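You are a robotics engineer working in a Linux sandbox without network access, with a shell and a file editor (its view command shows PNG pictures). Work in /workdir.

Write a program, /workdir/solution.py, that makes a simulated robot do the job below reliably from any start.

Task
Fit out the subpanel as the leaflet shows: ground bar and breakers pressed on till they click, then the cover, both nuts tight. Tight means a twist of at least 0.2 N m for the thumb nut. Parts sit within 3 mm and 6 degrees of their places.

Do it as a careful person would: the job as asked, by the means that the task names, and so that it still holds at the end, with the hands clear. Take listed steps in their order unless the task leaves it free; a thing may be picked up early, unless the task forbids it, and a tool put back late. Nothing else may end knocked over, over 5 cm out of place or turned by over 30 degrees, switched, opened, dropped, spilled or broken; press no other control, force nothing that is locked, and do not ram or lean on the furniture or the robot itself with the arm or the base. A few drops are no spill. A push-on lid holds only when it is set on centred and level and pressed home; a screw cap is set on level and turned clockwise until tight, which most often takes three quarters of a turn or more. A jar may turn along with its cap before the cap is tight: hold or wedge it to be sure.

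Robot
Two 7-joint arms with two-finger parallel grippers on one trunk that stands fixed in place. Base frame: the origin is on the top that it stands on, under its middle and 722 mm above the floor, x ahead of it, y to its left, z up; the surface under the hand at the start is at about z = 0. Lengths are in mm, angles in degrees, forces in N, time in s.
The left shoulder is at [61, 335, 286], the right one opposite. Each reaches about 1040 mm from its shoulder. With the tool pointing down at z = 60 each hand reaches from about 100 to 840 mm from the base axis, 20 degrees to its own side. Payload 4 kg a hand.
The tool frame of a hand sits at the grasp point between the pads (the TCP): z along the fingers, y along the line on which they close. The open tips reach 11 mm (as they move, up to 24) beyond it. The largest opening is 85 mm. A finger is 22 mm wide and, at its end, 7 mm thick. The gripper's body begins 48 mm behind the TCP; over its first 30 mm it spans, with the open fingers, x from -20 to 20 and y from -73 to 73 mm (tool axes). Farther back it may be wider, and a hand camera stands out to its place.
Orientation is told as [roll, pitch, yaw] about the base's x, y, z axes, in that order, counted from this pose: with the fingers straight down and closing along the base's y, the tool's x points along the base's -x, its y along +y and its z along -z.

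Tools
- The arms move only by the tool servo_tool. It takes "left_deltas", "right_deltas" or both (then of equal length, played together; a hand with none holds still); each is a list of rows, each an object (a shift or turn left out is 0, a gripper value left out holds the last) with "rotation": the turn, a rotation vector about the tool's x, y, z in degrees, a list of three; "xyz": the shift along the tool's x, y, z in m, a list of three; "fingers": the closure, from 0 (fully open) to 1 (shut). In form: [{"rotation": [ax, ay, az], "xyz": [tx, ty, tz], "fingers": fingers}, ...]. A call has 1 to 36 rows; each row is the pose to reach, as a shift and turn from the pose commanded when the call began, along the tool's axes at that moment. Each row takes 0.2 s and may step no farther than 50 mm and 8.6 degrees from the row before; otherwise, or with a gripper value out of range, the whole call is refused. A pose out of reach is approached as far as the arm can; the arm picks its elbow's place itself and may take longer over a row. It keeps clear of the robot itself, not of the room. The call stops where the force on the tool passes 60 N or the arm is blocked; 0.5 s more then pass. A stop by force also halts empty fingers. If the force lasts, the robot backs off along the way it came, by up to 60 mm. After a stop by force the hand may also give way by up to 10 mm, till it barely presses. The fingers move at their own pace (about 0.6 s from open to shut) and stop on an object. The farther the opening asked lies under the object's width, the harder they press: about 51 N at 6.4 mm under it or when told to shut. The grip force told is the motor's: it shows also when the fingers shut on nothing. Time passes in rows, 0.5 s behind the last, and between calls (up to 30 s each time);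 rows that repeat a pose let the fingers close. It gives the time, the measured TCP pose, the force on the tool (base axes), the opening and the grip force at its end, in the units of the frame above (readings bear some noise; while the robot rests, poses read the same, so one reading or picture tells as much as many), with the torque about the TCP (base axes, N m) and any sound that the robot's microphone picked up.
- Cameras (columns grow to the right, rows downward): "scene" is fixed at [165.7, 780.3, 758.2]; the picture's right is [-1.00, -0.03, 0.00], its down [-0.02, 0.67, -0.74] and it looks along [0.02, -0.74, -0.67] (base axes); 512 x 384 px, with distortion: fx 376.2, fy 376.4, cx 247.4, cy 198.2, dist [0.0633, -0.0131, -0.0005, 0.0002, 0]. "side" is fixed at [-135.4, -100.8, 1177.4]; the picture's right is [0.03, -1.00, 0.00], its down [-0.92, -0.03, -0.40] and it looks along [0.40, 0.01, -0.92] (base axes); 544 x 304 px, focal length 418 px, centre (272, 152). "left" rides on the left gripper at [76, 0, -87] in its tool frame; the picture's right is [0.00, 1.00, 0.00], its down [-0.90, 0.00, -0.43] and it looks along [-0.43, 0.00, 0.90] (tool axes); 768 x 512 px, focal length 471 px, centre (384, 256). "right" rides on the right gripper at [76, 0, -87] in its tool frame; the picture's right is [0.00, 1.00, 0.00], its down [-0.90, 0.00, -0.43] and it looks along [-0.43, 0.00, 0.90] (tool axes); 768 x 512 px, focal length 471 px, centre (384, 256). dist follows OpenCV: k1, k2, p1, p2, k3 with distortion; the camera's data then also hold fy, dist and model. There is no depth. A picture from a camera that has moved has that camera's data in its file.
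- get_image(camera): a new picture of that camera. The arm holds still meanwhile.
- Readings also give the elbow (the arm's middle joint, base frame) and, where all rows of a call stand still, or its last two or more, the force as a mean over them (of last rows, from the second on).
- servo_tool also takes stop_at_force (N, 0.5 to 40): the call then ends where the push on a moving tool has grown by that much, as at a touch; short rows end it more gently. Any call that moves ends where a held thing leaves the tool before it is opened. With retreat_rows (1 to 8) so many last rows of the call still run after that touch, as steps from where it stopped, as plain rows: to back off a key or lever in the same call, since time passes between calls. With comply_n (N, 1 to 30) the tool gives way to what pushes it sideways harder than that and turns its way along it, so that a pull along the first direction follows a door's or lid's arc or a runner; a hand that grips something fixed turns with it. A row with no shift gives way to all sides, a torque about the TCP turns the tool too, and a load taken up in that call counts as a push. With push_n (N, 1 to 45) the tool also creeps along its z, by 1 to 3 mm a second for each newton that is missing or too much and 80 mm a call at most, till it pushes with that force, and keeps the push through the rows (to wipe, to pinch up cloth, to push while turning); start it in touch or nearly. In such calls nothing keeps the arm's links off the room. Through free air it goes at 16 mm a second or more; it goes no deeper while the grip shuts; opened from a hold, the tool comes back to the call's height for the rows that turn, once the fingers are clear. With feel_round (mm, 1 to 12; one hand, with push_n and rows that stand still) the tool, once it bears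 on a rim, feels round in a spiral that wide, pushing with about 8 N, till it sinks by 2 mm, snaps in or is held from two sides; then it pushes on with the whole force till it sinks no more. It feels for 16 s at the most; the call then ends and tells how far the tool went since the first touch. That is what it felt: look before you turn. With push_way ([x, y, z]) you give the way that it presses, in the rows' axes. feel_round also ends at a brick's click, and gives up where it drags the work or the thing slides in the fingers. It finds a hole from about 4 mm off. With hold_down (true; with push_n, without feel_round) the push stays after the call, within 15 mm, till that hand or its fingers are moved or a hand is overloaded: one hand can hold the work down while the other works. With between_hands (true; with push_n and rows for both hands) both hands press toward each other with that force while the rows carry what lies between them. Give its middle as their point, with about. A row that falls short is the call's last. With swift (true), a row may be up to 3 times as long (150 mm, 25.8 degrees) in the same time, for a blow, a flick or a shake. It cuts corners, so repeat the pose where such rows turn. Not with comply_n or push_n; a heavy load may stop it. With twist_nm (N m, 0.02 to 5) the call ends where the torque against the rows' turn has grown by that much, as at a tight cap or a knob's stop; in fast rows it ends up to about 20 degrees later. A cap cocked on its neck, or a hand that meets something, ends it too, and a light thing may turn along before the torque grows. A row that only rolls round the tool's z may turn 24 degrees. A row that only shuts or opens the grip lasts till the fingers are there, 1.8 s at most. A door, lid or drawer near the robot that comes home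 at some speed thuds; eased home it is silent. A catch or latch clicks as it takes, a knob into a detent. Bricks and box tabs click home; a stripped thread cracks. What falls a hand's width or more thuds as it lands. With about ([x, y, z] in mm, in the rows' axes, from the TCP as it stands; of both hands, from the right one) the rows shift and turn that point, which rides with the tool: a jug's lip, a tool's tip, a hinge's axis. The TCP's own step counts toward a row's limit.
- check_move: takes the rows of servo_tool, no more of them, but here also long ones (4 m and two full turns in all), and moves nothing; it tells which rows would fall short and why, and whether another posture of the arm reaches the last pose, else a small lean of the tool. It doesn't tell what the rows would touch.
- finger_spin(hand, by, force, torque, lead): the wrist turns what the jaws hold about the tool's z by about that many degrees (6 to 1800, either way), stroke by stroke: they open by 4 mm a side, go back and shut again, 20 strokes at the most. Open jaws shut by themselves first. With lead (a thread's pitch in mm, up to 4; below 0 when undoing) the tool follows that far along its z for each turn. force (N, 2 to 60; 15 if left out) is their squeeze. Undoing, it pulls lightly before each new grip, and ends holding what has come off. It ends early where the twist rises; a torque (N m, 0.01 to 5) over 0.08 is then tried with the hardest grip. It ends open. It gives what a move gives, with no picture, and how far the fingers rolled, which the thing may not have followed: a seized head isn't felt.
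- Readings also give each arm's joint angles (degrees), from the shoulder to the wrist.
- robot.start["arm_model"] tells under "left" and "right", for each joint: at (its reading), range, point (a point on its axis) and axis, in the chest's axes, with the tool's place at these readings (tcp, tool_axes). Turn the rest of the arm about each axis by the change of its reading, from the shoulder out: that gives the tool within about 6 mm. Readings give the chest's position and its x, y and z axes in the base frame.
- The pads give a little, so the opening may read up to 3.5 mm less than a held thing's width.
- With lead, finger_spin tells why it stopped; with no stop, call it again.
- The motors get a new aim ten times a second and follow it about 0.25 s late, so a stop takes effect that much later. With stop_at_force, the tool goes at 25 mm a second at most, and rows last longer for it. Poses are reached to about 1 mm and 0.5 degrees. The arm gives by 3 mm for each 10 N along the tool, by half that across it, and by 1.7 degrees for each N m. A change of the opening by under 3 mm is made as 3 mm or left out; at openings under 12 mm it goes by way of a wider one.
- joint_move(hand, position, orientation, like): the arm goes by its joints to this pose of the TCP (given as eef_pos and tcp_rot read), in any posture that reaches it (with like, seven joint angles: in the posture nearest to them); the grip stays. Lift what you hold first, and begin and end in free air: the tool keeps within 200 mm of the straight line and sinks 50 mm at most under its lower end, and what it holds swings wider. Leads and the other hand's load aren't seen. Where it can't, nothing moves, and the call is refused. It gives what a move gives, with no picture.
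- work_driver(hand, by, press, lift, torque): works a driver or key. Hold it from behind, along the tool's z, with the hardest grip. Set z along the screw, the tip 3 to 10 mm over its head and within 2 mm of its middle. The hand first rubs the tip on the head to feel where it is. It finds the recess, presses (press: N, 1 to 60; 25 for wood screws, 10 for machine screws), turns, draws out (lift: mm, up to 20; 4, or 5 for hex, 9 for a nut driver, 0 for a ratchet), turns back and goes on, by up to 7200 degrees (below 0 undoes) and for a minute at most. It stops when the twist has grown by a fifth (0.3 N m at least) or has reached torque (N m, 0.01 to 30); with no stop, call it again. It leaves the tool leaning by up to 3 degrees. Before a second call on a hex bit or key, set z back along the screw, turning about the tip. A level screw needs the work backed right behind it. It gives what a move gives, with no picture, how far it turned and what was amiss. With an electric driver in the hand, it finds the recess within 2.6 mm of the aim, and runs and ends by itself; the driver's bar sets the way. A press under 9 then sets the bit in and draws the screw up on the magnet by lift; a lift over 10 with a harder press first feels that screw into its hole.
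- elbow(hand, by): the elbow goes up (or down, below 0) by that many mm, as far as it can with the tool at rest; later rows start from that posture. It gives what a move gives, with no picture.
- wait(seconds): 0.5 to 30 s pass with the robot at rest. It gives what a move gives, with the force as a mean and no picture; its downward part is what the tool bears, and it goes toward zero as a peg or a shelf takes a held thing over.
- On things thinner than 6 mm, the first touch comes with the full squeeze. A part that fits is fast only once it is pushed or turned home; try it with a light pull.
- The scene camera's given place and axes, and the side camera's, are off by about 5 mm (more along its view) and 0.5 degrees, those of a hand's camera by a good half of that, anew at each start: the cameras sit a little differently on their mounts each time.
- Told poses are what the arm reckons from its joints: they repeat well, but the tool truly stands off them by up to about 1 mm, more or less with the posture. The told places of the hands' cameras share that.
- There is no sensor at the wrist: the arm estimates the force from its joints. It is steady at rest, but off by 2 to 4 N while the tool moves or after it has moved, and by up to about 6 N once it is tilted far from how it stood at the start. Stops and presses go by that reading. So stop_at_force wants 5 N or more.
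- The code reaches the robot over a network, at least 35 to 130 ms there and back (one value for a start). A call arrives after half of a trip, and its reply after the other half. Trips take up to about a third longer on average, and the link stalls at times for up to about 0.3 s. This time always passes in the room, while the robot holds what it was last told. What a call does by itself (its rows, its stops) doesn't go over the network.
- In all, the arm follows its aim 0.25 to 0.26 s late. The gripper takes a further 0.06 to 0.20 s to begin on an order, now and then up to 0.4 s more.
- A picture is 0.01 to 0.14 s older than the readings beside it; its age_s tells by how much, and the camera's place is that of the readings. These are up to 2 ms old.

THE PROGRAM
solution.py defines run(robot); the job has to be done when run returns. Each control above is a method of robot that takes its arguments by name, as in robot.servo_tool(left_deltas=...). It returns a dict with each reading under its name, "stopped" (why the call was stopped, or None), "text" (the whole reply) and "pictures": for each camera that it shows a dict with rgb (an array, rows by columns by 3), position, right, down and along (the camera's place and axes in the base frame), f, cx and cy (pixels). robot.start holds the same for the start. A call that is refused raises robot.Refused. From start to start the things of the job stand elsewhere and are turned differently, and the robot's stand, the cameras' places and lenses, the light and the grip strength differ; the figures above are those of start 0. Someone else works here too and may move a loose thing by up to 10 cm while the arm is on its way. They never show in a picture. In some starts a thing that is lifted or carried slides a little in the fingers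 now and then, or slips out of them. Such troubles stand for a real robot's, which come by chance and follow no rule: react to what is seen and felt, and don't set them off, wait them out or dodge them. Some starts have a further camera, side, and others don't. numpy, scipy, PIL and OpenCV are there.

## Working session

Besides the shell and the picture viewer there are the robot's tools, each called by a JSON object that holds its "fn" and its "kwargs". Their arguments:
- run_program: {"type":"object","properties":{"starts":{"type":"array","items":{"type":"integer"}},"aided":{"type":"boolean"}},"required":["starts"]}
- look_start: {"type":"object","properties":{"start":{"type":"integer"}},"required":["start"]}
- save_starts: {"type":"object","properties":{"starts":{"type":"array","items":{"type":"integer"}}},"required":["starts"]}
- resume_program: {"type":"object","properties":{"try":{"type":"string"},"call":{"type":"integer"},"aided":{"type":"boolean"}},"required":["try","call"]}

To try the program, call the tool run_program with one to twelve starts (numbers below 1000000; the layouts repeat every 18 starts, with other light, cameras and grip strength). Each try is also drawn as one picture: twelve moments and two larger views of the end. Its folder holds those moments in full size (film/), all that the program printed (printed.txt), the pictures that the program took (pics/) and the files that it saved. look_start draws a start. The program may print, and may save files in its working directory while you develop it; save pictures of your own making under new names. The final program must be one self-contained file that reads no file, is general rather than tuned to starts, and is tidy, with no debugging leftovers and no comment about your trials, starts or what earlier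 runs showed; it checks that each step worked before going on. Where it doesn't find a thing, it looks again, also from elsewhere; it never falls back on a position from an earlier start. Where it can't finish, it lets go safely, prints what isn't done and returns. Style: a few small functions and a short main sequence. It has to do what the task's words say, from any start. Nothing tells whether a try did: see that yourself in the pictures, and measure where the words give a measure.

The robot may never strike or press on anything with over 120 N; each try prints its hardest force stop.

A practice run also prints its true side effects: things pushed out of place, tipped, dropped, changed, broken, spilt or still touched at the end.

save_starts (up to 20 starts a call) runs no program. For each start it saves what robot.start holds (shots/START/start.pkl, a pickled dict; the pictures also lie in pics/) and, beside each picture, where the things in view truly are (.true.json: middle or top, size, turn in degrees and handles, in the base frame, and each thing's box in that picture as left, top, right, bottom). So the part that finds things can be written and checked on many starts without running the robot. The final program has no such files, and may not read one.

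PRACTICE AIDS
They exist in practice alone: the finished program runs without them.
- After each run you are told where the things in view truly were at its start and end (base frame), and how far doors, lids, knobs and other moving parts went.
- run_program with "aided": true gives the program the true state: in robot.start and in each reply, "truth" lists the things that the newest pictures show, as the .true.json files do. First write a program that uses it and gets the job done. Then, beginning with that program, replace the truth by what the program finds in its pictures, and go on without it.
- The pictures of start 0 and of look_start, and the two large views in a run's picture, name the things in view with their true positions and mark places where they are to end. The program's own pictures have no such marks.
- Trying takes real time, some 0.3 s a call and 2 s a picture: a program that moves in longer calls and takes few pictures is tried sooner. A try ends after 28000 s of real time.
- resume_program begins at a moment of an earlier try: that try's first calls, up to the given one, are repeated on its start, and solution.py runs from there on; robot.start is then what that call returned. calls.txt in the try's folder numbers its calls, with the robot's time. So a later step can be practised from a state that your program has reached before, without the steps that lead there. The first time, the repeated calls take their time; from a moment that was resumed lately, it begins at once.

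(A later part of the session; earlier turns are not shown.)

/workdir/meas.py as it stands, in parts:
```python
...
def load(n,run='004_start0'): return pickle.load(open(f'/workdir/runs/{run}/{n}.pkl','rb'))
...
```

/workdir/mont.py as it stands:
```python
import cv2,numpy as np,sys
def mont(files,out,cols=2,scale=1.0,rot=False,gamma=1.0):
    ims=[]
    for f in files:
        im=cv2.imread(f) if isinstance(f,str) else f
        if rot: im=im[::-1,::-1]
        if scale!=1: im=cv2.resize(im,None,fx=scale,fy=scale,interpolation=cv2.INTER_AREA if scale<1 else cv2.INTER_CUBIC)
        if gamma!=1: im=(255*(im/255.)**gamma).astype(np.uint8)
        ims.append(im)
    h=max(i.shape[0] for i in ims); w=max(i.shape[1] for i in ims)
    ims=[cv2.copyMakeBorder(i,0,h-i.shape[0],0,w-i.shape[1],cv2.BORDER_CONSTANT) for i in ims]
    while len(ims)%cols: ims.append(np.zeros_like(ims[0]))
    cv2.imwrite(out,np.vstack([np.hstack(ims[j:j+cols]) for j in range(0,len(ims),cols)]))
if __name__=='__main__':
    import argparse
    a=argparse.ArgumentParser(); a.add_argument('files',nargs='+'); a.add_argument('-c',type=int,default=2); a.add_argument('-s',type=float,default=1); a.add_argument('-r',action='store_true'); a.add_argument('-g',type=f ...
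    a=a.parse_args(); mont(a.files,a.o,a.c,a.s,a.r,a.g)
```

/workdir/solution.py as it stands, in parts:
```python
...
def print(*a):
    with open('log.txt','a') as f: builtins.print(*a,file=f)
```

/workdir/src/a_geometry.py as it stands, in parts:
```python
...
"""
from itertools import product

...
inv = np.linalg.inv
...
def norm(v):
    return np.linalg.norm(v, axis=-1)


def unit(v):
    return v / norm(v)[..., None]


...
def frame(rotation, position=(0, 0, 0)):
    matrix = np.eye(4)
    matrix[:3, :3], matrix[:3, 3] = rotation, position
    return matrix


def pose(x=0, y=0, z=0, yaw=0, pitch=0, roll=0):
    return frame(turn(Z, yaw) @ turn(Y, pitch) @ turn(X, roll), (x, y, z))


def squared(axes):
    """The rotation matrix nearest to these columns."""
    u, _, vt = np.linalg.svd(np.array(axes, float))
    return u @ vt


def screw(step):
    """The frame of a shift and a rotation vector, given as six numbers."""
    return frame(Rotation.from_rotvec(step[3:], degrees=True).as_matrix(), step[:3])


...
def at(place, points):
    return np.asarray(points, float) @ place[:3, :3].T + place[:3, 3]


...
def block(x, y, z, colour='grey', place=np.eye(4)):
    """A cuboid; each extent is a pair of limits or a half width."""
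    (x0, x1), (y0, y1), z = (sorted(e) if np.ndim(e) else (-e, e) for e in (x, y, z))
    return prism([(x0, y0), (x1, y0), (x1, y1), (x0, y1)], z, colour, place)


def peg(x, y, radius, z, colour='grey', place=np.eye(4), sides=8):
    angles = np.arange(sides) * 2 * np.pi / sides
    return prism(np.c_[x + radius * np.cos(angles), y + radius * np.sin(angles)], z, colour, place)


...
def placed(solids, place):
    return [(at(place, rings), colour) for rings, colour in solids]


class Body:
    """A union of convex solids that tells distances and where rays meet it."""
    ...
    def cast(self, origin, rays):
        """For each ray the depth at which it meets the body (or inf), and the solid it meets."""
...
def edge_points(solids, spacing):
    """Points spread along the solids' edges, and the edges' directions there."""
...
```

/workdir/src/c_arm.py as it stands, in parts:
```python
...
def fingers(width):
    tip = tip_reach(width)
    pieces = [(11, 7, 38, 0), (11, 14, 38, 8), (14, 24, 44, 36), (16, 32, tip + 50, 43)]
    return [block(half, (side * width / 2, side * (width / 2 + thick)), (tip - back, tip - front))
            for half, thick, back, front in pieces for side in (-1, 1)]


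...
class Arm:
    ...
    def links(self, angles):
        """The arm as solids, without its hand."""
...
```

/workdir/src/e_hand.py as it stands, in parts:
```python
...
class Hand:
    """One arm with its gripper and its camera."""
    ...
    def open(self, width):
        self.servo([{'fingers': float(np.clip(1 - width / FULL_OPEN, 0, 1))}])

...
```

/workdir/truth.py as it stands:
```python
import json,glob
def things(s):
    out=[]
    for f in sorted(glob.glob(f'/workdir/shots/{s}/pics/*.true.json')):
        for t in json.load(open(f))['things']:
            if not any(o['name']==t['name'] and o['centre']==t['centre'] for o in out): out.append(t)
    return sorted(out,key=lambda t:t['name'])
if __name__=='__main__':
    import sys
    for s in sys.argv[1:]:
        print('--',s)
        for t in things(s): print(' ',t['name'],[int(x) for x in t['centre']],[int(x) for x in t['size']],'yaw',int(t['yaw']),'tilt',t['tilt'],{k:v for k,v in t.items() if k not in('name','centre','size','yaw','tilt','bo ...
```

{"fn": "run_program", "kwargs": {"starts": [9,10,11,12,13,14,15,16,17]}}

```text
start 9: the program ran to its end; ended at 109 s after 53 calls; force stops 0; side effects: none; picture: runs/010_start9/film.png
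truly, at the start (base frame, mm): panel cover middle [297.0, -412.0, 24.0], turned -159.0 degrees; forty amp breaker middle [211.0, 356.0, 25.0], turned 167.0 degrees; twenty amp breaker middle [333.0, 407.0, 12.0], turned -6.0 degrees; twenty amp breaker middle [477.0, -195.0, 12.0], turned -126.0 degrees; fifteen amp breaker middle [218.0, 219.0, 12.0], turned -20.0 degrees; twenty amp breaker middle [515.0, 177.0, 12.0], turned 83.0 degrees; fifteen amp breaker middle [486.0, 77.0, 12.0], turned 4.0 degrees; fifteen amp breaker middle [382.0, 184.0, 12.0], turned 76.0 degrees; ground bar middle [163.0, 72.0, 8.0], turned -50.0 degrees; thumb nut middle [326.0, 292.0, 9.0], turned 165.0 degrees; thumb nut middle [298.0, 150.0, 9.0], turned 164.0 degrees; subpanel leaflet middle [678.0, -39.0, 133.0], turned -91.0 degrees
truly, at the end (base frame, mm): panel cover middle [297.0, -412.0, 24.0], turned -159.0 degrees; forty amp breaker middle [211.0, 356.0, 25.0], turned 167.0 degrees; twenty amp breaker middle [333.0, 407.0, 12.0], turned -6.0 degrees; twenty amp breaker middle [477.0, -195.0, 12.0], turned -126.0 degrees; fifteen amp breaker middle [218.0, 219.0, 12.0], turned -20.0 degrees; twenty amp breaker middle [515.0, 177.0, 12.0], turned 83.0 degrees; fifteen amp breaker middle [486.0, 77.0, 12.0], turned 4.0 degrees; fifteen amp breaker middle [382.0, 184.0, 12.0], turned 76.0 degrees; ground bar middle [163.0, 72.0, 8.0], turned -50.0 degrees; thumb nut middle [326.0, 292.0, 9.0], turned 165.0 degrees; thumb nut middle [298.0, 150.0, 9.0], turned 164.0 degrees

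start 10: the program ran to its end; ended at 111 s after 54 calls; force stops 0; side effects: none; picture: runs/010_start10/film.png
truly, at the start (base frame, mm): panel cover middle [486.0, -492.0, 24.0], turned -95.0 degrees; forty amp breaker middle [-36.0, 166.0, 25.0], turned 164.0 degrees; twenty amp breaker middle [305.0, 202.0, 12.0], turned -137.0 degrees; twenty amp breaker middle [181.0, 114.0, 12.0], turned -70.0 degrees; fifteen amp breaker middle [134.0, -15.0, 12.0], turned -166.0 degrees; twenty amp breaker middle [428.0, -64.0, 12.0], turned 72.0 degrees; fifteen amp breaker middle [106.0, 208.0, 12.0], turned -17.0 degrees; fifteen amp breaker middle [-81.0, -115.0, 12.0], turned -25.0 degrees; ground bar middle [318.0, 64.0, 8.0], turned -31.0 degrees; thumb nut middle [267.0, 1.0, 9.0], turned -61.0 degrees; thumb nut middle [130.0, -166.0, 9.0], turned 159.0 degrees; subpanel leaflet middle [650.0, 10.0, 133.0], turned -47.0 degrees; batten rest middle [502.0, -457.0, 6.0], turned -53.0 degrees
truly, at the end (base frame, mm): panel cover middle [486.0, -492.0, 24.0], turned -95.0 degrees; forty amp breaker middle [-36.0, 166.0, 25.0], turned 164.0 degrees; twenty amp breaker middle [305.0, 202.0, 12.0], turned -137.0 degrees; twenty amp breaker middle [181.0, 114.0, 12.0], turned -70.0 degrees; fifteen amp breaker middle [134.0, -15.0, 12.0], turned -166.0 degrees; twenty amp breaker middle [428.0, -64.0, 12.0], turned 72.0 degrees; fifteen amp breaker middle [106.0, 208.0, 12.0], turned -17.0 degrees; fifteen amp breaker middle [-81.0, -115.0, 12.0], turned -25.0 degrees; ground bar middle [318.0, 64.0, 8.0], turned -31.0 degrees; thumb nut middle [267.0, 1.0, 9.0], turned -61.0 degrees; thumb nut middle [130.0, -166.0, 9.0], turned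 159.0 degrees

start 11: the program ran to its end; ended at 113 s after 54 calls; force stops 0; side effects: none; picture: runs/010_start11/film.png
truly, at the start (base frame, mm): panel cover middle [268.0, -649.0, 21.0], turned -54.0 degrees; forty amp breaker middle [261.0, 68.0, 25.0], turned -83.0 degrees; twenty amp breaker middle [148.0, 201.0, 12.0], turned 95.0 degrees; twenty amp breaker middle [369.0, 27.0, 12.0], turned 141.0 degrees; fifteen amp breaker middle [159.0, 71.0, 12.0], turned 89.0 degrees; twenty amp breaker middle [450.0, 231.0, 12.0], turned -21.0 degrees; fifteen amp breaker middle [452.0, -319.0, 12.0], turned -146.0 degrees; fifteen amp breaker middle [536.0, 109.0, 12.0], turned 104.0 degrees; ground bar middle [459.0, -115.0, 8.0], turned -55.0 degrees; thumb nut middle [133.0, -90.0, 9.0], turned 67.0 degrees; thumb nut middle [486.0, -4.0, 9.0], turned -22.0 degrees; subpanel leaflet middle [665.0, -306.0, 133.0], turned -94.0 degrees; batten rest middle [338.0, -577.0, 6.0], turned -94.0 degrees
truly, at the end (base frame, mm): panel cover middle [268.0, -649.0, 21.0], turned -54.0 degrees; forty amp breaker middle [261.0, 68.0, 25.0], turned -83.0 degrees; twenty amp breaker middle [148.0, 201.0, 12.0], turned 95.0 degrees; twenty amp breaker middle [369.0, 27.0, 12.0], turned 141.0 degrees; fifteen amp breaker middle [159.0, 71.0, 12.0], turned 89.0 degrees; twenty amp breaker middle [450.0, 231.0, 12.0], turned -21.0 degrees; fifteen amp breaker middle [452.0, -319.0, 12.0], turned -146.0 degrees; fifteen amp breaker middle [536.0, 109.0, 12.0], turned 104.0 degrees; ground bar middle [459.0, -115.0, 8.0], turned -55.0 degrees; thumb nut middle [133.0, -90.0, 9.0], turned 67.0 degrees; thumb nut middle [486.0, -4.0, 9.0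], turned -22.0 degrees

start 12: the program ran to its end; ended at 108 s after 53 calls; force stops 0; side effects: none; picture: runs/010_start12/film.png
truly, at the start (base frame, mm): panel cover middle [283.0, -515.0, 22.0], turned -28.0 degrees; forty amp breaker middle [346.0, 332.0, 25.0], turned 7.0 degrees; twenty amp breaker middle [150.0, 170.0, 12.0], turned 159.0 degrees; twenty amp breaker middle [169.0, -128.0, 37.0], turned -2.0 degrees; fifteen amp breaker middle [472.0, 81.0, 12.0], turned -51.0 degrees; twenty amp breaker middle [324.0, 151.0, 12.0], turned -60.0 degrees; fifteen amp breaker middle [263.0, 85.0, 37.0], turned -96.0 degrees; fifteen amp breaker middle [172.0, 357.0, 12.0], turned 175.0 degrees; ground bar middle [519.0, 295.0, 8.0], turned -136.0 degrees; thumb nut middle [348.0, 421.0, 9.0], turned 133.0 degrees; thumb nut middle [227.0, 262.0, 9.0], turned 174.0 degrees; subpanel leaflet middle [660.0, -117.0, 133.0], turned -95.0 degrees; batten rest middle [285.0, -416.0, 6.0], turned -87.0 degrees
truly, at the end (base frame, mm): panel cover middle [283.0, -515.0, 22.0], turned -28.0 degrees; forty amp breaker middle [346.0, 332.0, 25.0], turned 7.0 degrees; twenty amp breaker middle [150.0, 170.0, 12.0], turned 159.0 degrees; twenty amp breaker middle [169.0, -128.0, 37.0], turned -2.0 degrees; fifteen amp breaker middle [472.0, 81.0, 12.0], turned -51.0 degrees; twenty amp breaker middle [324.0, 151.0, 12.0], turned -60.0 degrees; fifteen amp breaker middle [263.0, 85.0, 37.0], turned -96.0 degrees; fifteen amp breaker middle [172.0, 357.0, 12.0], turned 175.0 degrees; ground bar middle [519.0, 295.0, 8.0], turned -136.0 degrees; thumb nut middle [348.0, 421.0, 9.0], turned 133.0 degrees; thumb nut middle [227.0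, 262.0, 9.0], turned 174.0 degrees

start 13: the program ran to its end; ended at 107 s after 52 calls; force stops 0; side effects: none; picture: runs/010_start13/film.png
truly, at the start (base frame, mm): panel cover middle [320.0, -398.0, 24.0], turned 38.0 degrees; forty amp breaker middle [288.0, 469.0, 25.0], turned -85.0 degrees; twenty amp breaker middle [237.0, 353.0, 12.0], turned 34.0 degrees; twenty amp breaker middle [202.0, 104.0, 37.0], turned -82.0 degrees; fifteen amp breaker middle [97.0, 147.0, 12.0], turned 141.0 degrees; twenty amp breaker middle [456.0, -75.0, 12.0], turned -6.0 degrees; fifteen amp breaker middle [386.0, 204.0, 12.0], turned -33.0 degrees; fifteen amp breaker middle [431.0, 388.0, 12.0], turned 41.0 degrees; ground bar middle [565.0, 191.0, 8.0], turned -148.0 degrees; thumb nut middle [416.0, 55.0, 9.0], turned 140.0 degrees; thumb nut middle [282.0, 205.0, 9.0], turned 142.0 degrees; subpanel leaflet middle [655.0, -124.0, 133.0], turned -78.0 degrees
truly, at the end (base frame, mm): panel cover middle [320.0, -398.0, 24.0], turned 38.0 degrees; forty amp breaker middle [288.0, 469.0, 25.0], turned -85.0 degrees; twenty amp breaker middle [237.0, 353.0, 12.0], turned 34.0 degrees; twenty amp breaker middle [202.0, 104.0, 37.0], turned -82.0 degrees; fifteen amp breaker middle [97.0, 147.0, 12.0], turned 141.0 degrees; twenty amp breaker middle [456.0, -75.0, 12.0], turned -6.0 degrees; fifteen amp breaker middle [386.0, 204.0, 12.0], turned -33.0 degrees; fifteen amp breaker middle [431.0, 388.0, 12.0], turned 41.0 degrees; ground bar middle [565.0, 191.0, 8.0], turned -148.0 degrees; thumb nut middle [416.0, 55.0, 9.0], turned 140.0 degrees; thumb nut middle [282.0, 205.0, 9.0], turned 142.0 degrees

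start 14: the program ran to its end; ended at 101 s after 49 calls; force stops 0; side effects: none; picture: runs/010_start14/film.png
truly, at the start (base frame, mm): panel cover middle [882.0, -202.0, 24.0], turned -82.0 degrees; forty amp breaker middle [422.0, -279.0, 25.0], turned -115.0 degrees; twenty amp breaker middle [288.0, -277.0, 12.0], turned -101.0 degrees; twenty amp breaker middle [684.0, 102.0, 12.0], turned 173.0 degrees; fifteen amp breaker middle [280.0, 59.0, 12.0], turned 11.0 degrees; twenty amp breaker middle [126.0, -68.0, 12.0], turned 153.0 degrees; fifteen amp breaker middle [432.0, -29.0, 12.0], turned 123.0 degrees; fifteen amp breaker middle [237.0, 186.0, 12.0], turned -60.0 degrees; ground bar middle [428.0, 82.0, 8.0], turned 180.0 degrees; thumb nut middle [445.0, -190.0, 9.0], turned -95.0 degrees; thumb nut middle [357.0, -147.0, 9.0], turned 118.0 degrees; subpanel leaflet middle [680.0, 298.0, 133.0], turned -7.0 degrees
truly, at the end (base frame, mm): panel cover middle [882.0, -202.0, 24.0], turned -82.0 degrees; forty amp breaker middle [422.0, -279.0, 25.0], turned -115.0 degrees; twenty amp breaker middle [288.0, -277.0, 12.0], turned -101.0 degrees; twenty amp breaker middle [684.0, 102.0, 12.0], turned 173.0 degrees; fifteen amp breaker middle [280.0, 59.0, 12.0], turned 11.0 degrees; twenty amp breaker middle [126.0, -68.0, 12.0], turned 153.0 degrees; fifteen amp breaker middle [432.0, -29.0, 12.0], turned 123.0 degrees; fifteen amp breaker middle [237.0, 186.0, 12.0], turned -60.0 degrees; ground bar middle [428.0, 82.0, 8.0], turned 180.0 degrees; thumb nut middle [445.0, -190.0, 9.0], turned -95.0 degrees; thumb nut middle [357.0, -147.0, 9.0], turned 118.0 degrees

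start 15: the program ran to its end; ended at 111 s after 52 calls; force stops 0; side effects: none; picture: runs/010_start15/film.png
truly, at the start (base frame, mm): panel cover middle [247.0, -28.0, 24.0], turned -173.0 degrees; forty amp breaker middle [177.0, 693.0, 25.0], turned 108.0 degrees; twenty amp breaker middle [257.0, 451.0, 12.0], turned 153.0 degrees; twenty amp breaker middle [445.0, 211.0, 12.0], turned -75.0 degrees; fifteen amp breaker middle [451.0, 401.0, 12.0], turned -105.0 degrees; twenty amp breaker middle [284.0, 563.0, 12.0], turned 97.0 degrees; fifteen amp breaker middle [412.0, 487.0, 12.0], turned 150.0 degrees; fifteen amp breaker middle [448.0, 652.0, 12.0], turned -39.0 degrees; ground bar middle [568.0, 468.0, 8.0], turned 35.0 degrees; thumb nut middle [66.0, 497.0, 9.0], turned -22.0 degrees; thumb nut middle [115.0, 558.0, 9.0], turned -72.0 degrees; batten rest middle [241.0, -59.0, 6.0], turned -75.0 degrees; subpanel leaflet middle [644.0, 125.0, 133.0], turned -82.0 degrees
truly, at the end (base frame, mm): panel cover middle [247.0, -28.0, 24.0], turned -173.0 degrees; forty amp breaker middle [177.0, 693.0, 25.0], turned 108.0 degrees; twenty amp breaker middle [257.0, 451.0, 12.0], turned 153.0 degrees; twenty amp breaker middle [445.0, 211.0, 12.0], turned -75.0 degrees; fifteen amp breaker middle [451.0, 401.0, 12.0], turned -105.0 degrees; twenty amp breaker middle [284.0, 563.0, 12.0], turned 97.0 degrees; fifteen amp breaker middle [412.0, 487.0, 12.0], turned 150.0 degrees; fifteen amp breaker middle [448.0, 652.0, 12.0], turned -39.0 degrees; ground bar middle [568.0, 468.0, 8.0], turned 35.0 degrees; thumb nut middle [66.0, 497.0, 9.0], turned -22.0 degrees; thumb nut middle [115.0, 558.0, 9.0], turned -72.0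 degrees

start 16: the program ran to its end; ended at 106 s after 52 calls; force stops 0; side effects: none; picture: runs/010_start16/film.png
truly, at the start (base frame, mm): panel cover middle [344.0, -420.0, 21.0], turned -38.0 degrees; forty amp breaker middle [542.0, 356.0, 25.0], turned 86.0 degrees; twenty amp breaker middle [146.0, 223.0, 12.0], turned -60.0 degrees; twenty amp breaker middle [434.0, 159.0, 12.0], turned -116.0 degrees; fifteen amp breaker middle [477.0, 455.0, 12.0], turned 158.0 degrees; twenty amp breaker middle [460.0, -31.0, 12.0], turned 98.0 degrees; fifteen amp breaker middle [359.0, 352.0, 12.0], turned -153.0 degrees; fifteen amp breaker middle [441.0, 236.0, 12.0], turned -18.0 degrees; ground bar middle [192.0, 433.0, 8.0], turned -107.0 degrees; thumb nut middle [364.0, 479.0, 9.0], turned 139.0 degrees; thumb nut middle [350.0, 246.0, 9.0], turned 112.0 degrees; subpanel leaflet middle [658.0, 32.0, 133.0], turned -84.0 degrees
truly, at the end (base frame, mm): panel cover middle [344.0, -420.0, 21.0], turned -38.0 degrees; forty amp breaker middle [542.0, 356.0, 25.0], turned 86.0 degrees; twenty amp breaker middle [146.0, 223.0, 12.0], turned -60.0 degrees; twenty amp breaker middle [434.0, 159.0, 12.0], turned -116.0 degrees; fifteen amp breaker middle [477.0, 455.0, 12.0], turned 158.0 degrees; twenty amp breaker middle [460.0, -31.0, 12.0], turned 98.0 degrees; fifteen amp breaker middle [359.0, 352.0, 12.0], turned -153.0 degrees; fifteen amp breaker middle [441.0, 236.0, 12.0], turned -18.0 degrees; ground bar middle [192.0, 433.0, 8.0], turned -107.0 degrees; thumb nut middle [364.0, 479.0, 9.0], turned 139.0 degrees; thumb nut middle [350.0, 246.0, 9.0], turned 112.0 degrees

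start 17: the program ran to its end; ended at 108 s after 53 calls; force stops 0; side effects: none; picture: runs/010_start17/film.png
truly, at the start (base frame, mm): panel cover middle [927.0, -162.0, 24.0], turned -56.0 degrees; forty amp breaker middle [140.0, -94.0, 25.0], turned 43.0 degrees; twenty amp breaker middle [312.0, -252.0, 12.0], turned -132.0 degrees; twenty amp breaker middle [336.0, 215.0, 12.0], turned 112.0 degrees; fifteen amp breaker middle [327.0, 81.0, 12.0], turned -17.0 degrees; twenty amp breaker middle [503.0, -204.0, 12.0], turned 163.0 degrees; fifteen amp breaker middle [148.0, 72.0, 12.0], turned 6.0 degrees; fifteen amp breaker middle [447.0, 63.0, 12.0], turned -111.0 degrees; ground bar middle [229.0, 208.0, 8.0], turned -84.0 degrees; thumb nut middle [311.0, 6.0, 9.0], turned 33.0 degrees; thumb nut middle [360.0, -74.0, 9.0], turned -175.0 degrees; subpanel leaflet middle [685.0, 290.0, 133.0], turned -5.0 degrees
truly, at the end (base frame, mm): panel cover middle [927.0, -162.0, 24.0], turned -56.0 degrees; forty amp breaker middle [140.0, -94.0, 25.0], turned 43.0 degrees; twenty amp breaker middle [312.0, -252.0, 12.0], turned -132.0 degrees; twenty amp breaker middle [336.0, 215.0, 12.0], turned 112.0 degrees; fifteen amp breaker middle [327.0, 81.0, 12.0], turned -17.0 degrees; twenty amp breaker middle [503.0, -204.0, 12.0], turned 163.0 degrees; fifteen amp breaker middle [148.0, 72.0, 12.0], turned 6.0 degrees; fifteen amp breaker middle [447.0, 63.0, 12.0], turned -111.0 degrees; ground bar middle [229.0, 208.0, 8.0], turned -84.0 degrees; thumb nut middle [311.0, 6.0, 9.0], turned 33.0 degrees; thumb nut middle [360.0, -74.0, 9.0], turned -175.0 degrees
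```

```bash
cd /workdir; ls -d runs/01*; grep -v lean runs/010*/log.txt | grep -v park; python - <<'EOF'
import pickle,glob
from mont import mont
ims=[pickle.load(open(f,'rb'))['pic']['rgb'][...,::-1] for f in sorted(glob.glob('runs/009_start8/view*.pkl'))]
mont(ims,'v/m.png',4,.62)
EOF
```

```text
runs/010_start10
runs/010_start11
runs/010_start12
runs/010_start13
runs/010_start14
runs/010_start15
runs/010_start16
runs/010_start17
runs/010_start9
```

View /workdir/v/m.png

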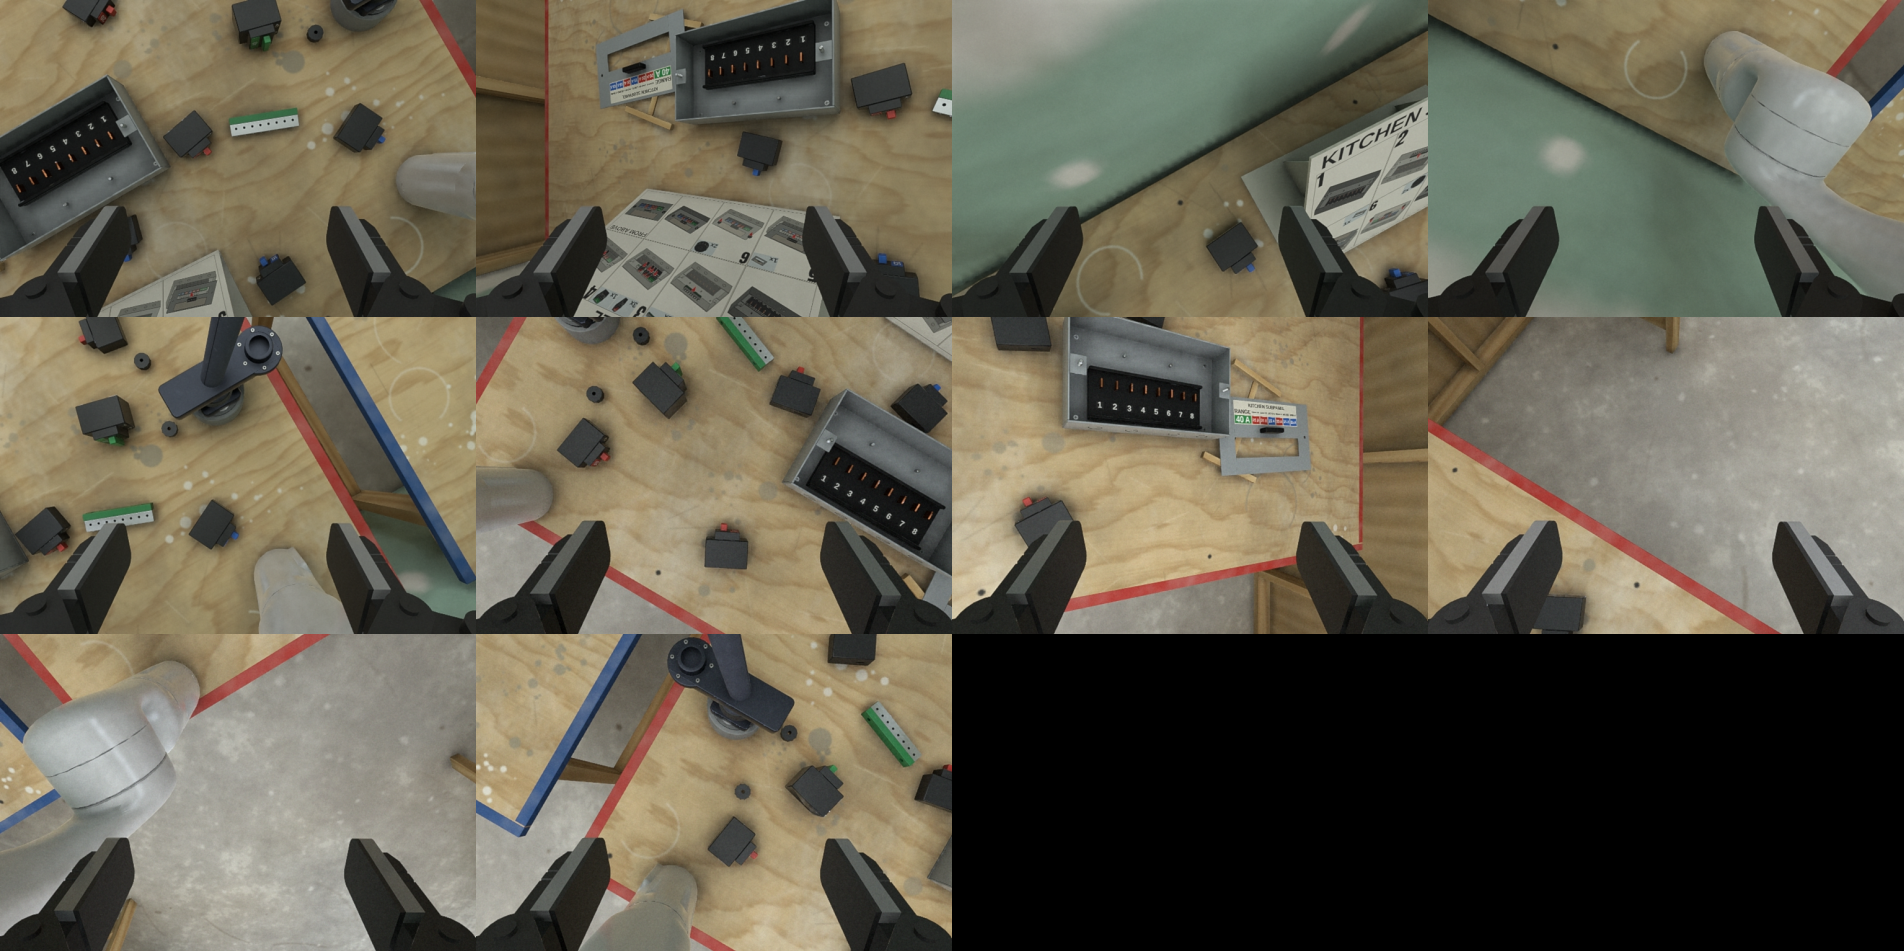

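```bash
cd /workdir; cat > src/b_parts.py <<'EOF'

# ---------------------------------------------------------------- the things of the job

PITCH = 25.4
SLOT_COLOURS = {0: 'green', 2: 'red', 3: 'red', 5: 'red', 4: 'blue', 6: 'blue', 7: 'blue'}
STUD_X = 129.2


def breaker(colour):
    half = 24.7 if colour == 'green' else 12
    return [block(half, 36, (0, 48), 'dark'), block(half - .6, 21, (48, 62), 'dark'),
            block(half - 5.3, (-12, -1), (62, 74), colour),
            block(half - 1.2, (5, 20), (62, 62.05), colour)]


def slot_span(slot):
    return (slot - 4) * PITCH, (slot - (2 if SLOT_COLOURS[slot] == 'green' else 3)) * PITCH


def cover():
    plate = [block(145, y, (0, 2)) for y in ((-3.5, 85), (-85, -48.5))]
    plate += [block((side * 102.3, side * 145), 85, (0, 2)) for side in (-1, 1)]
    squares = [block(np.add(slot_span(slot), (.65, -.65)), (27.7, 45.4), (2, 2.06), colour)
               for slot, colour in SLOT_COLOURS.items()]
    holes = [peg(side * STUD_X, 0, 4, (2, 2.03), 'hole') for side in (-1, 1)]
    return plate + squares + holes + [block(102, (25.6, 78), (2, 2.03), 'paper'),
                                      block(29.5, (6.5, 18.5), (2, 24), 'dark')]


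def box():
    solids = [block(142.5, 82.5, (0, 2.5)), block(107.4, (-68.7, 16.2), (2.5, 12), 'dark')]
    solids += [block(108, y, (12, 23.8), 'dark') for y in ((-68.8, -64), (11.8, 16.6))]
    for side in (-1, 1):
        solids += [block(145, (side * 82.5, side * 85), (0, 65.7)),
                   block((side * 142.5, side * 145), 85, (0, 65.7)),
                   block((side * 119.7, side * 142.5), 14, (62.9, 65.9))]
    return solids + [block((x - 1.25, x + 1.25), (-17, -3), (29, 29.5), 'copper')
                     for x in (np.arange(8) - 3.5) * PITCH]


BAR = [block(60, 8, (0, 12), 'green'), block(59.7, 6, (12, 31.5), 'steel')]
NUT = [peg(0, 0, 13.3, (4, 17), 'dark', sides=12), peg(0, 0, 7, (0, 4), 'dark'),
       peg(0, 0, 3.1, (17, 17.03), 'hole')]
LEAFLET = [block(210, (0, 297), (-3, 0), 'paper', pose(y=-95, z=6, roll=60))]

EOF
cat > data.py <<'EOF'
import pickle,glob,numpy as np,re,json
from truth import things
def views(s,pat=None):
    return [pickle.load(open(f,'rb')) for f in sorted(glob.glob(pat or f'/workdir/runs/0{"09" if s<9 else "10"}_start{s}/view*.pkl'))]
KIND={'forty amp breaker':'green','twenty amp breaker':'red','fifteen amp breaker':'blue','ground bar':'bar','thumb nut':'nut','panel cover':'cover','subpanel leaflet':'leaflet','batten rest':'rest'}
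def truth(s): return [(KIND[t['name']],np.array(t['centre']),t['yaw'],t['tilt']) for t in things(s%18)]
EOF
cat src/a_geometry.py src/b_parts.py src/c_arm.py > lib.py
cat > t1.py <<'EOF'
from lib import *
from data import *
import cv2
from mont import mont
def proj(p,P):
    R=np.c_[p['right'],p['down'],p['along']]; q=(P-p['position'])@R; return q[:,:2]/q[:,2:]*p['f']+[p['cx']-.5,p['cy']-.5]
rng=np.random.default_rng(0); D={}
for s in range(18):
  T=truth(s)
  for vi,v in enumerate(views(s)):
    p=v['pic']; im=cv2.blur(p['rgb'].astype(np.float32),(3,3))
    def add(c,P):
        uv=proj(p,np.array(P,float).reshape(-1,3)); ok=(uv>3).all(1)&(uv<[764,300]).all(1); uv=uv[ok].round().astype(int)
        for u in uv: D.setdefault(c,[]).append([s,vi,*im[u[1],u[0]]])
    for k,c,yaw,tilt in T:
        if k in('red','green','blue') and tilt==90:
            add('dark',[c*[1,1,2]]); add('wood',[c*[1,1,0]+[60*np.cos(a),60*np.sin(a),0] for a in rng.uniform(0,7,2)])
            U=proj(p,c[None]*1.)[0].astype(int)
            if (U>40).all() and (U<[720,290]).all():
                w=im[U[1]-38:U[1]+38,U[0]-38:U[0]+38].reshape(-1,3)+10; L=np.log(w)
                sc={'red':L[:,0]-L[:,1]-.6*(L[:,1]-L[:,2]),'green':L[:,1]-L[:,0],'blue':L[:,2]-L[:,0]}[k]
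                D.setdefault(k,[]).append([s,vi,*(np.median(w[np.argsort(-sc)[:40]],0)-10)])
        if k=='cover':
            C=pose(c[0],c[1],c[2]-12,yaw); add('grey',at(C,[[x,y,0] for x in(-120,120) for y in(-60,40)])); add('paper',at(C,[[x,70,0] for x in(-90,90)]))
        if k=='leaflet': add('leaf',at(pose(c[0],c[1],0,yaw)@pose(y=-95,z=6,roll=60),np.c_[rng.uniform(-190,190,5),rng.uniform(20,270,5),np.zeros(5)]))
W,H=900,700; im=np.full((H,2*W,3),255,np.uint8)
col=dict(dark=(0,0,0),wood=(0,160,230),red=(0,0,255),green=(0,200,0),blue=(255,0,0),grey=(150,150,150),paper=(200,0,200),leaf=(200,200,0))
for c,A in D.items():
    A=np.array(A); L=np.log(A[:,2:]+12); m=L.mean(1); a=L[:,0]-L[:,1]; b=L[:,1]-L[:,2]
    print(c,len(A),*(np.percentile(x,[3,15,50,85,97]).round(2) for x in(m,a,b)))
    for x,y,z in zip(a,b,m):
        cv2.circle(im,(int(W/2+x*400),int(H/2-y*400)),2,col[c],-1); cv2.circle(im,(int(W*1.3+(x+y)*400),int(H-(z-3)*250)),2,col[c],-1)
cv2.imwrite('v/m.png',im)
EOF
python t1.py
```

```text
dark 257 [3.82 3.97 4.16 4.37 4.51] [-0.03 -0.01  0.02  0.05  0.07] [-0.    0.02  0.05  0.09  0.11]
wood 525 [4.28 4.65 4.85 5.02 5.16] [0.03 0.12 0.16 0.19 0.22] [0.06 0.24 0.29 0.33 0.37]
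blue 97 [4.35 4.46 4.61 4.76 4.84] [-0.45 -0.41 -0.35 -0.27 -0.19] [-0.48 -0.46 -0.41 -0.35 -0.29]
leaf 99 [4.26 4.52 5.01 5.21 5.34] [-0.03  0.02  0.05  0.09  0.16] [0.04 0.07 0.1  0.14 0.15]
red 81 [4.19 4.32 4.46 4.6  4.74] [0.66 0.76 0.85 0.94 1.03] [0.08 0.1  0.14 0.17 0.2 ]
grey 101 [4.59 4.68 4.85 5.02 5.1 ] [-0.07 -0.04  0.01  0.04  0.06] [0.   0.02 0.05 0.09 0.1 ]
paper 51 [4.98 5.03 5.18 5.35 5.43] [-0.02  0.01  0.06  0.08  0.09] [0.07 0.08 0.12 0.16 0.17]
green 28 [3.93 4.14 4.51 4.68 4.84] [-0.71 -0.66 -0.57 -0.47 -0.1 ] [0.14 0.39 0.48 0.54 0.61]
```

View /workdir/v/m.png

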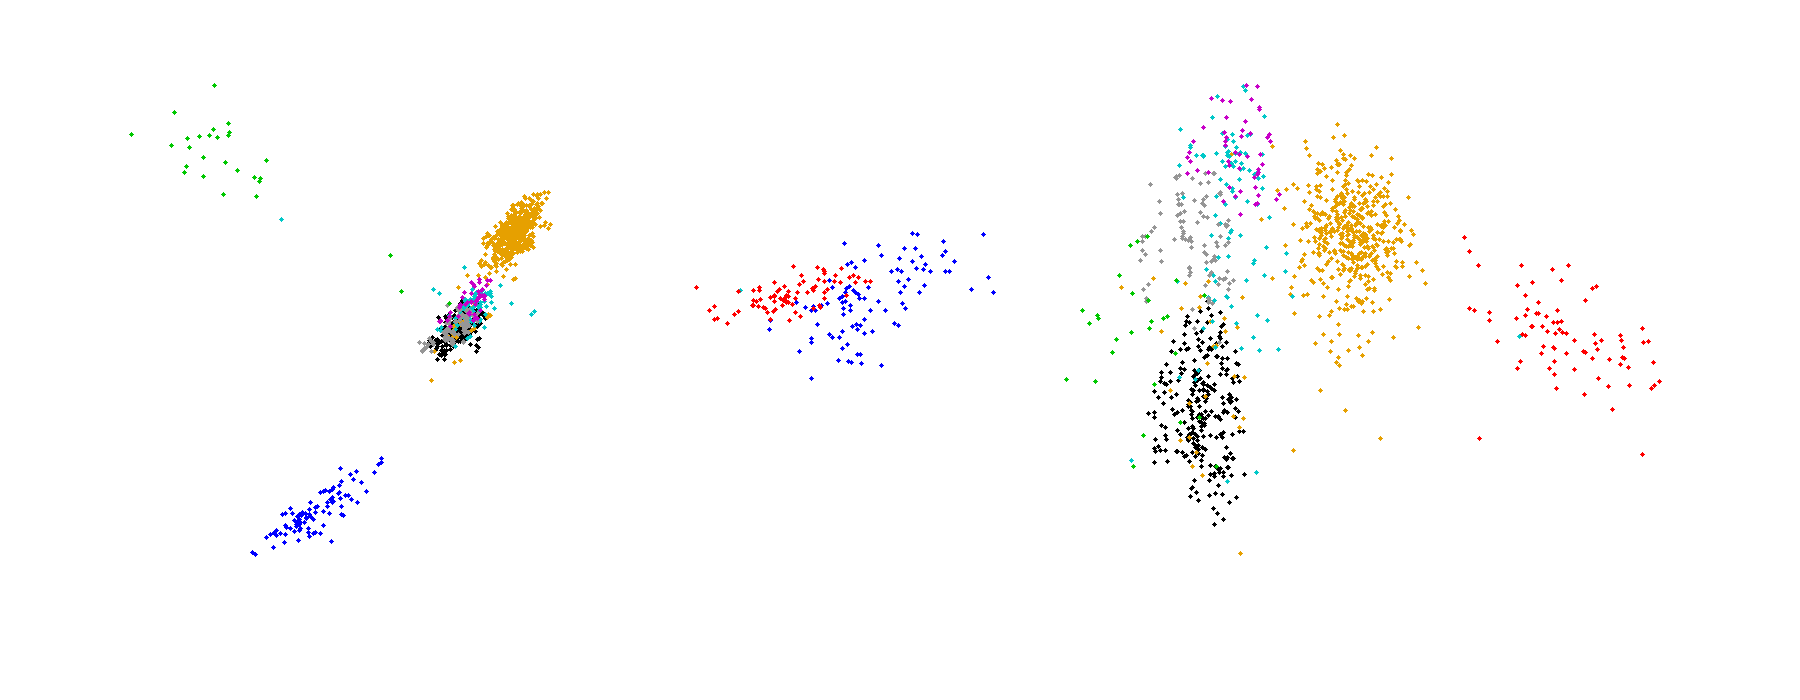

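```bash
cd /workdir; head -22 cal1.py | cut -c1-420; cat > src/d_vision.py <<'EOF'

# ---------------------------------------------------------------- seeing

# Log brightness against the bench nearby, log red/green and log green/blue.
SHADES = {'wood': (0, .16, .29), 'dark': (-.8, .02, .05), 'grey': (0, .01, .05),
          'red': (-.4, .85, .14), 'green': (-.35, -.57, .48), 'blue': (-.25, -.35, -.41),
          'paper': (.35, .06, .12), 'steel': (.3, .01, .05), 'hole': (-1.4, .05, .08),
          'copper': (-.1, .45, .45), 'rim': (.25, .01, .05)}
LABELS = WOOD, DARK, GREY, RED, GREEN, BLUE = range(6)
# How well a pixel with each label suits a surface of each colour.
SUITS = {'wood': (1, .3, .4, .4, .4, .4), 'dark': (0, 1, .25, .3, .3, .3), 'grey': (0, .3, 1, 0, 0, 0),
         'red': (0, 0, 0, 1, 0, 0), 'green': (0, 0, 0, 0, 1, 0), 'blue': (0, 0, 0, 0, 0, 1),
         'paper': (0, .6, 1, .3, .3, .3), 'steel': (0, .3, 1, 0, 0, 0), 'rim': (0, .3, 1, 0, 0, 0)}
CELL = 8


def shades_of(rgb):
    """The picture in the terms of SHADES, levelled on the wood in it."""
    log = np.log(cv2.GaussianBlur(rgb.astype(np.float32), (0, 0), .7) + 12)
    shades = np.dstack([log.mean(2), -np.diff(log)])
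    coarse = cv2.resize(shades, None, fx=1 / CELL, fy=1 / CELL, interpolation=cv2.INTER_AREA)
    wood = (norm(coarse[..., 1:] - SHADES['wood'][1:]) < .11) & (coarse[..., 0] > 4.2)
    typical = np.median(coarse[wood], 0) if wood.mean() > .03 else np.add(SHADES['wood'], (4.85, 0, 0))
    excess, share = (cv2.GaussianBlur(layer.astype(np.float32), (0, 0), 7)
                     for layer in (wood * (coarse[..., 0] - typical[0]), wood))
    shades[..., 0] -= cv2.resize(excess / (share + .03), rgb.shape[1::-1])
    return (shades - typical + SHADES['wood']).astype(np.float32)


def labels_of(shades):
    bright, redness, warmth = cv2.split(shades)
    woody = redness + warmth > .29
    return np.select([redness - .5 * warmth > .38, warmth - 1.5 * redness > .6, redness + warmth < -.3,
                      bright < np.where(woody, -.75, -.42), woody],
                     [RED, GREEN, BLUE, DARK, WOOD], GREY).astype(np.uint8)


class Model(Body):
    """A body with what it takes to match it in pictures."""

    def __init__(self, solids):
        super().__init__(solids)
        self.colours = np.array([colour for _, colour in solids] + ['wood'])
        self.shades = np.array([SHADES[colour] for colour in self.colours])
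        self.corners = np.vstack([rings.reshape(-1, 3) for rings, _ in solids])
        self.low, self.high = self.corners.min(0), self.corners.max(0)
        self.middle = (self.low + self.high) / 2
        self.points, self.directions = edge_points(solids, lambda length: 1 + length ** .5 / 2.5)

    def seen(self, view, place, pixels):
        """The depth and the solid at these pixels; the solid is -1 beside the model."""
        camera = inv(place) @ view.place
        depth, solid = self.cast(camera[:3, 3], view.rays(pixels) @ camera[:3, :3].T)
        return depth, np.where(np.isfinite(depth), solid, -1)


class View:
    """A picture of a hand camera, and how deep it is clear of the solids in the way."""

    def __init__(self, picture, hand, in_the_way):
        self.hand = hand
        self.told = frame(squared(np.c_[picture['right'], picture['down'], picture['along']]),
                          picture['position'])
        self.focal, self.centre = picture['f'], np.array([picture['cx'], picture['cy']]) - .5
        self.shades = shades_of(picture['rgb'])
        self.labels = labels_of(self.shades)
        self.size = np.array(self.labels.shape[::-1])
        self.clear = np.full(self.size[::-1] // CELL, np.inf, np.float32)
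        self.clear = self.behind(in_the_way).clear

    @property
    def place(self):
        return self.told @ self.hand.mount

    def rays(self, pixels):
        return np.c_[(pixels - self.centre) / self.focal, np.ones(len(pixels))]

    def project(self, points, mount=np.eye(4)):
        local = at(inv(self.place @ mount), points)
        return local[:, :2] / np.maximum(local[:, 2:], 1) * self.focal + self.centre, local[:, 2]

    def at_height(self, pixels, height):
        rays, origin = self.rays(pixels) @ self.place[:3, :3].T, self.place[:3, 3]
        return origin + rays * (height - origin[2]) / np.minimum(rays[:, 2:], -1e-3)

    def behind(self, solids):
        """The same view with more solids in the way."""
        cells = np.indices(self.clear.shape)[::-1].reshape(2, -1).T
        rays = self.rays((cells + .5) * CELL) @ self.place[:3, :3].T
        depth = Body(solids).cast(self.place[:3, 3], rays)[0].reshape(self.clear.shape)
        view = copy(self)
        view.clear = np.minimum(self.clear, cv2.erode(depth.astype(np.float32), np.ones((3, 3))))
        return view

    def shows(self, pixels, depth):
        column, row = np.moveaxis(np.clip(pixels, 0, self.size - 1).astype(int) // CELL, -1, 0)
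        inside = ((pixels > 3) & (pixels < self.size - 4)).all(-1)
        return inside & (depth > 20) & (self.clear[row, column] > depth - 12)

    def label_at(self, pixels):
        column, row = np.moveaxis(np.clip(pixels + .5, 0, self.size - 1).astype(int), -1, 0)
        return self.labels[row, column]

    def blobs(self, label, least, most):
        """Middles of the patches with this label whose area on the bench lies between the limits."""
        mask = cv2.morphologyEx((self.labels == label).astype(np.uint8), cv2.MORPH_OPEN, np.ones((3, 3)))
        _, _, stats, middles = cv2.connectedComponentsWithStats(mask)
        depth = self.project(self.at_height(middles[1:], 10))[1]
        area = stats[1:, cv2.CC_STAT_AREA] * (depth / self.focal) ** 2
        return middles[1:][(area > least) & (area < most) & (depth < 1100) & self.shows(middles[1:], depth - 50)]


def overlap(view, model, place, play=0):
    """How well the model's colours suit the picture, and the place, shifted by up to `play` cells."""
    corners, depth = view.project(at(place, model.corners))
    low, high = corners.min(0), corners.max(0)
    cell = np.sqrt(np.prod(high - low)) / 22
    if depth.min() < 30 or not 0.5 < cell < 60:
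        return 0, place
    grid = np.stack(np.meshgrid(*map(np.arange, low - 1.5 * cell, high + 2 * cell, [cell] * 2)), 2)
    hit, solid = model.seen(view, place, grid.reshape(-1, 2))
    near = cv2.dilate((solid >= 0).reshape(grid.shape[:2]).astype(np.uint8), np.ones((4, 4))).ravel() > 0
    shifts = np.array(list(product(range(-play, play + 1), repeat=2))) * cell
    pixels = grid.reshape(-1, 2)[near] + shifts[:, None]
    shown = view.shows(pixels, np.minimum(hit[near], depth.mean()))
    labels, colours = view.label_at(pixels), model.colours[solid[near]]
    scores = []
    for colour in set(colours) & set(SUITS):
        chosen = colours == colour
        suited = np.array(SUITS[colour])[labels[:, chosen]]
        scores.append(np.where(shown[:, chosen], suited, .6).mean(1))
    scores = np.mean(scores, 0)
    middle = at(place, [model.middle])
    shift = view.at_height(view.project(middle)[0] + shifts[scores.argmax()], middle[0, 2]) - middle
    return scores.max(), pose(*shift[0]) @ place


def outline(view, model, place):
    """Edge points of the model that part two colours in this view: index, pixel, normal, contrast."""
    pixels, depth = view.project(at(place, model.points))
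    along = view.project(at(place, model.points + model.directions))[0] - pixels
    normals = unit(along[:, ::-1] * [-1, 1] + 1e-9)
    (front, first), (back, second) = (model.seen(view, place, pixels + side * normals) for side in (-1, 1))
    contrast = (model.shades[second] - model.shades[first]) * [1, 2, 2]
    index = np.flatnonzero(contrast.any(1) & (np.abs(np.minimum(front, back) - depth) < 3 + depth / 150))
    shown = view.shows(pixels[index], depth[index])
    index = index[shown]
    return index, pixels[index], normals[index], contrast[index], shown.mean() if len(shown) else 0


def find_edges(view, model, place, reach):
    """Follows the outline's normals to the picture's edges: model points, pixels, normals, count sought."""
    index, pixels, normals, contrast, _ = outline(view, model, place)
    if not len(index):
        return model.points[index], pixels, normals, 0
    offsets = np.arange(-reach - 1.5, reach + 1.6, .5)
    lines = (pixels[:, None] + offsets[:, None] * normals[:, None]).astype(np.float32)
    profile = cv2.remap(view.shades, lines, None, cv2.INTER_LINEAR, borderMode=cv2.BORDER_REPLICATE)
    profile = (profile * [1, 2, 2] * unit(contrast)[:, None]).sum(2)
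    rise, offsets = profile[:, 4:] - profile[:, :-4], offsets[2:-2]
    best = (rise * np.exp(-.5 * (offsets / reach) ** 2))[:, 1:-1].argmax(1) + 1
    before, peak, after = (rise[np.arange(len(best)), best + i] for i in (-1, 0, 1))
    found = offsets[best] + .25 * (before - after) / np.minimum(before - 2 * peak + after, -1e-6)
    good = (peak > .04 + .1 * norm(contrast)) & (peak >= np.maximum(before, after))
    return model.points[index[good]], (pixels + found[:, None] * normals)[good], normals[good], len(index)


def fit(views, model, place, spread, pivot=None, reaches=(6, 4, 2), mount_spread=0):
    """Moves the model onto the pictures' edges; `spread` is the doubt in each of the pivot's six ways.

    Returns its place, the share of its outline that was met and a correction of the camera's mount.
    """
    pivot = pose(*at(place, model.middle)) if pivot is None else pivot
    scale = np.r_[spread, np.broadcast_to(mount_spread, 6)].astype(float)
    free = np.flatnonzero(scale)

    def frames(values):
        step = np.zeros(12)
        step[free] = values * scale[free]
        return pivot @ screw(step[:6]) @ inv(pivot) @ place, screw(step[6:])

    def misses(values):
        moved, mount = frames(values)
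        return np.concatenate([((view.project(at(moved, points), mount)[0] - pixels) * normals).sum(1)
                               for view, (points, pixels, normals, _) in zip(views, edges)] + [values])

    values = np.zeros(len(free))
    for reach in reaches:
        moved, mount = frames(values)
        edges = [find_edges(view, model, view.place @ inv(view.place @ mount) @ moved, reach) for view in views]
        values = least_squares(misses, values, loss='cauchy', f_scale=reach / 3, max_nfev=8).x
    met = (np.abs(misses(values)[:-len(free)]) < 1.2).sum() / (sum(edge[3] for edge in edges) + 5)
    return frames(values)[0], met, frames(values)[1]

EOF
sed -i 's/^from itertools import product/from copy import copy\nfrom itertools import product/' src/a_geometry.py
cat > mk.sh <<'EOF'
cat src/[a-h]_*.py > lib.py
EOF
sh mk.sh; cat >> data.py <<'EOF'
import lib as L
class FakeRobot:
    def __init__(s,st): s.start=pickle.load(open(f'/workdir/shots/{st%18}/start.pkl','rb'))
def load(s,V=None):
    r=FakeRobot(s); R=dict(r.start); H={k:L.Hand(r,k,R) for k in('left','right')}; out=[]
    for v in V or views(s):
        R.update(v['readings']); h=H[v['side']]; o=H['right' if h.side=='left' else 'left']
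        w=L.View(v['pic'],h,L.MAST+o.solids()+h.arm.links(h.angles)[:3]+L.placed(L.fingers(h.width),h.pose)); w.rgb=v['pic']['rgb']; out.append(w)
    return out
PAL=np.array([(110,180,220),(0,0,0),(200,200,200),(0,0,255),(0,200,0),(255,0,0)],np.uint8)
def labimg(v):
    import cv2
    im=PAL[v.labels].copy(); m=cv2.resize(np.isfinite(v.clear).astype(np.uint8),(768,512),interpolation=cv2.INTER_NEAREST)>0; im[m]=im[m]//2+np.array([100,0,100],np.uint8); return im
EOF
python - <<'EOF'
from data import *
from mont import mont
import time
t=time.time(); V=load(8); print(time.time()-t); W=load(0); U=load(14)
mont([labimg(v) for v in [V[0],V[1],V[2],V[4],V[5],V[6],W[0],W[5],W[6],W[7],U[1],U[6]]],'v/m.png',4,.62)
EOF
```

```text
from eng import *
from mont import mont
def box(p):
    L,W,H=p['L'],p['W'],p['H']; t=p['t']
    S=[block(L,W,(0,2),'grey')]
    for s in(-1,1):
        S+=[block(sorted([s*L,s*(L-t)]),W,(0,H),'grey'),block(L,sorted([s*W,s*(W-t)]),(0,H),'grey')]
        S+=[block(sorted([s*L,s*(L-t)]),W,(H,H+.01),'rim'),block(L,sorted([s*W,s*(W-t)]),(H,H+.01),'rim')]
        S+=[block(sorted([s*(L-t),s*p['bx']]),p['by'],(p['bz']-2,p['bz']),'rim'),peg(s*p['sx'],0,p['sr'],(p['bz'],p['sz']),'steel'),peg(s*p['px'],p['py'],p['pr'],(2,p['pz']),'steel')]
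    S+=[block(p['pl'],(p['y0'],p['y1']),(2,p['ph']),'dark'),block(p['rl'],(p['r0'],p['r0']+5),(p['rh']-3,p['rh']),'dark'),block(p['rl'],(p['r1']-5,p['r1']),(p['rh']-3,p['rh']),'dark')]
    S+=[block(p['pl'],(p['y0'],p['y0']+4),(2,p['rh']),'dark'),block(p['pl'],(p['y1']-4,p['y1']),(2,p['rh']),'dark')]
    S+=[block(((i-3.5)*p['pitch']-p['st'],(i-3.5)*p['pitch']+p['st']),(p['s0'],p['s1']),(p['sh']-.5,p['sh']),'copper') for i in range(8)]
    return S
def boxpose(p): return frame(rz(p['a']),[p['x'],p['y'],p['z']])
def show(par,keys=None): print({k:round(float(v),2) for k,v in par.items() if keys is None or k in keys})
if __name__=='__main__':
    par=dict(x=298.7,y=-183.7,z=0,a=-90,t=2,L=145,W=85,H=64,bx=119,by=14,bz=64,sx=128,sz=80,sr=3,pr=2.5,px=45,py=51,pz=12,pl=106,y0=-69,y1=16,r0=-70,r1=17,rl=108,ph=10,rh=20,pitch=25.4,st=1.2,s0=-16,s1=-3,sh=29)
    V=[loadv(f'rbox{i}') for i in range(9)]+[loadv(f'rboxn{i}') for i in range(3)]+[loadv(f'lbox{i}') for i in range(3)]
    he=[h+'h%d'%i for h in 'rl' for i in range(6)]; par.update({k:0 for k in he})
    O=[(v,box,boxpose) for v in V]
    par=bundle(par,['x','y','a','H','sh']+he,O,Rs=(8,6,4))
    show(par)
0.7224774360656738
```

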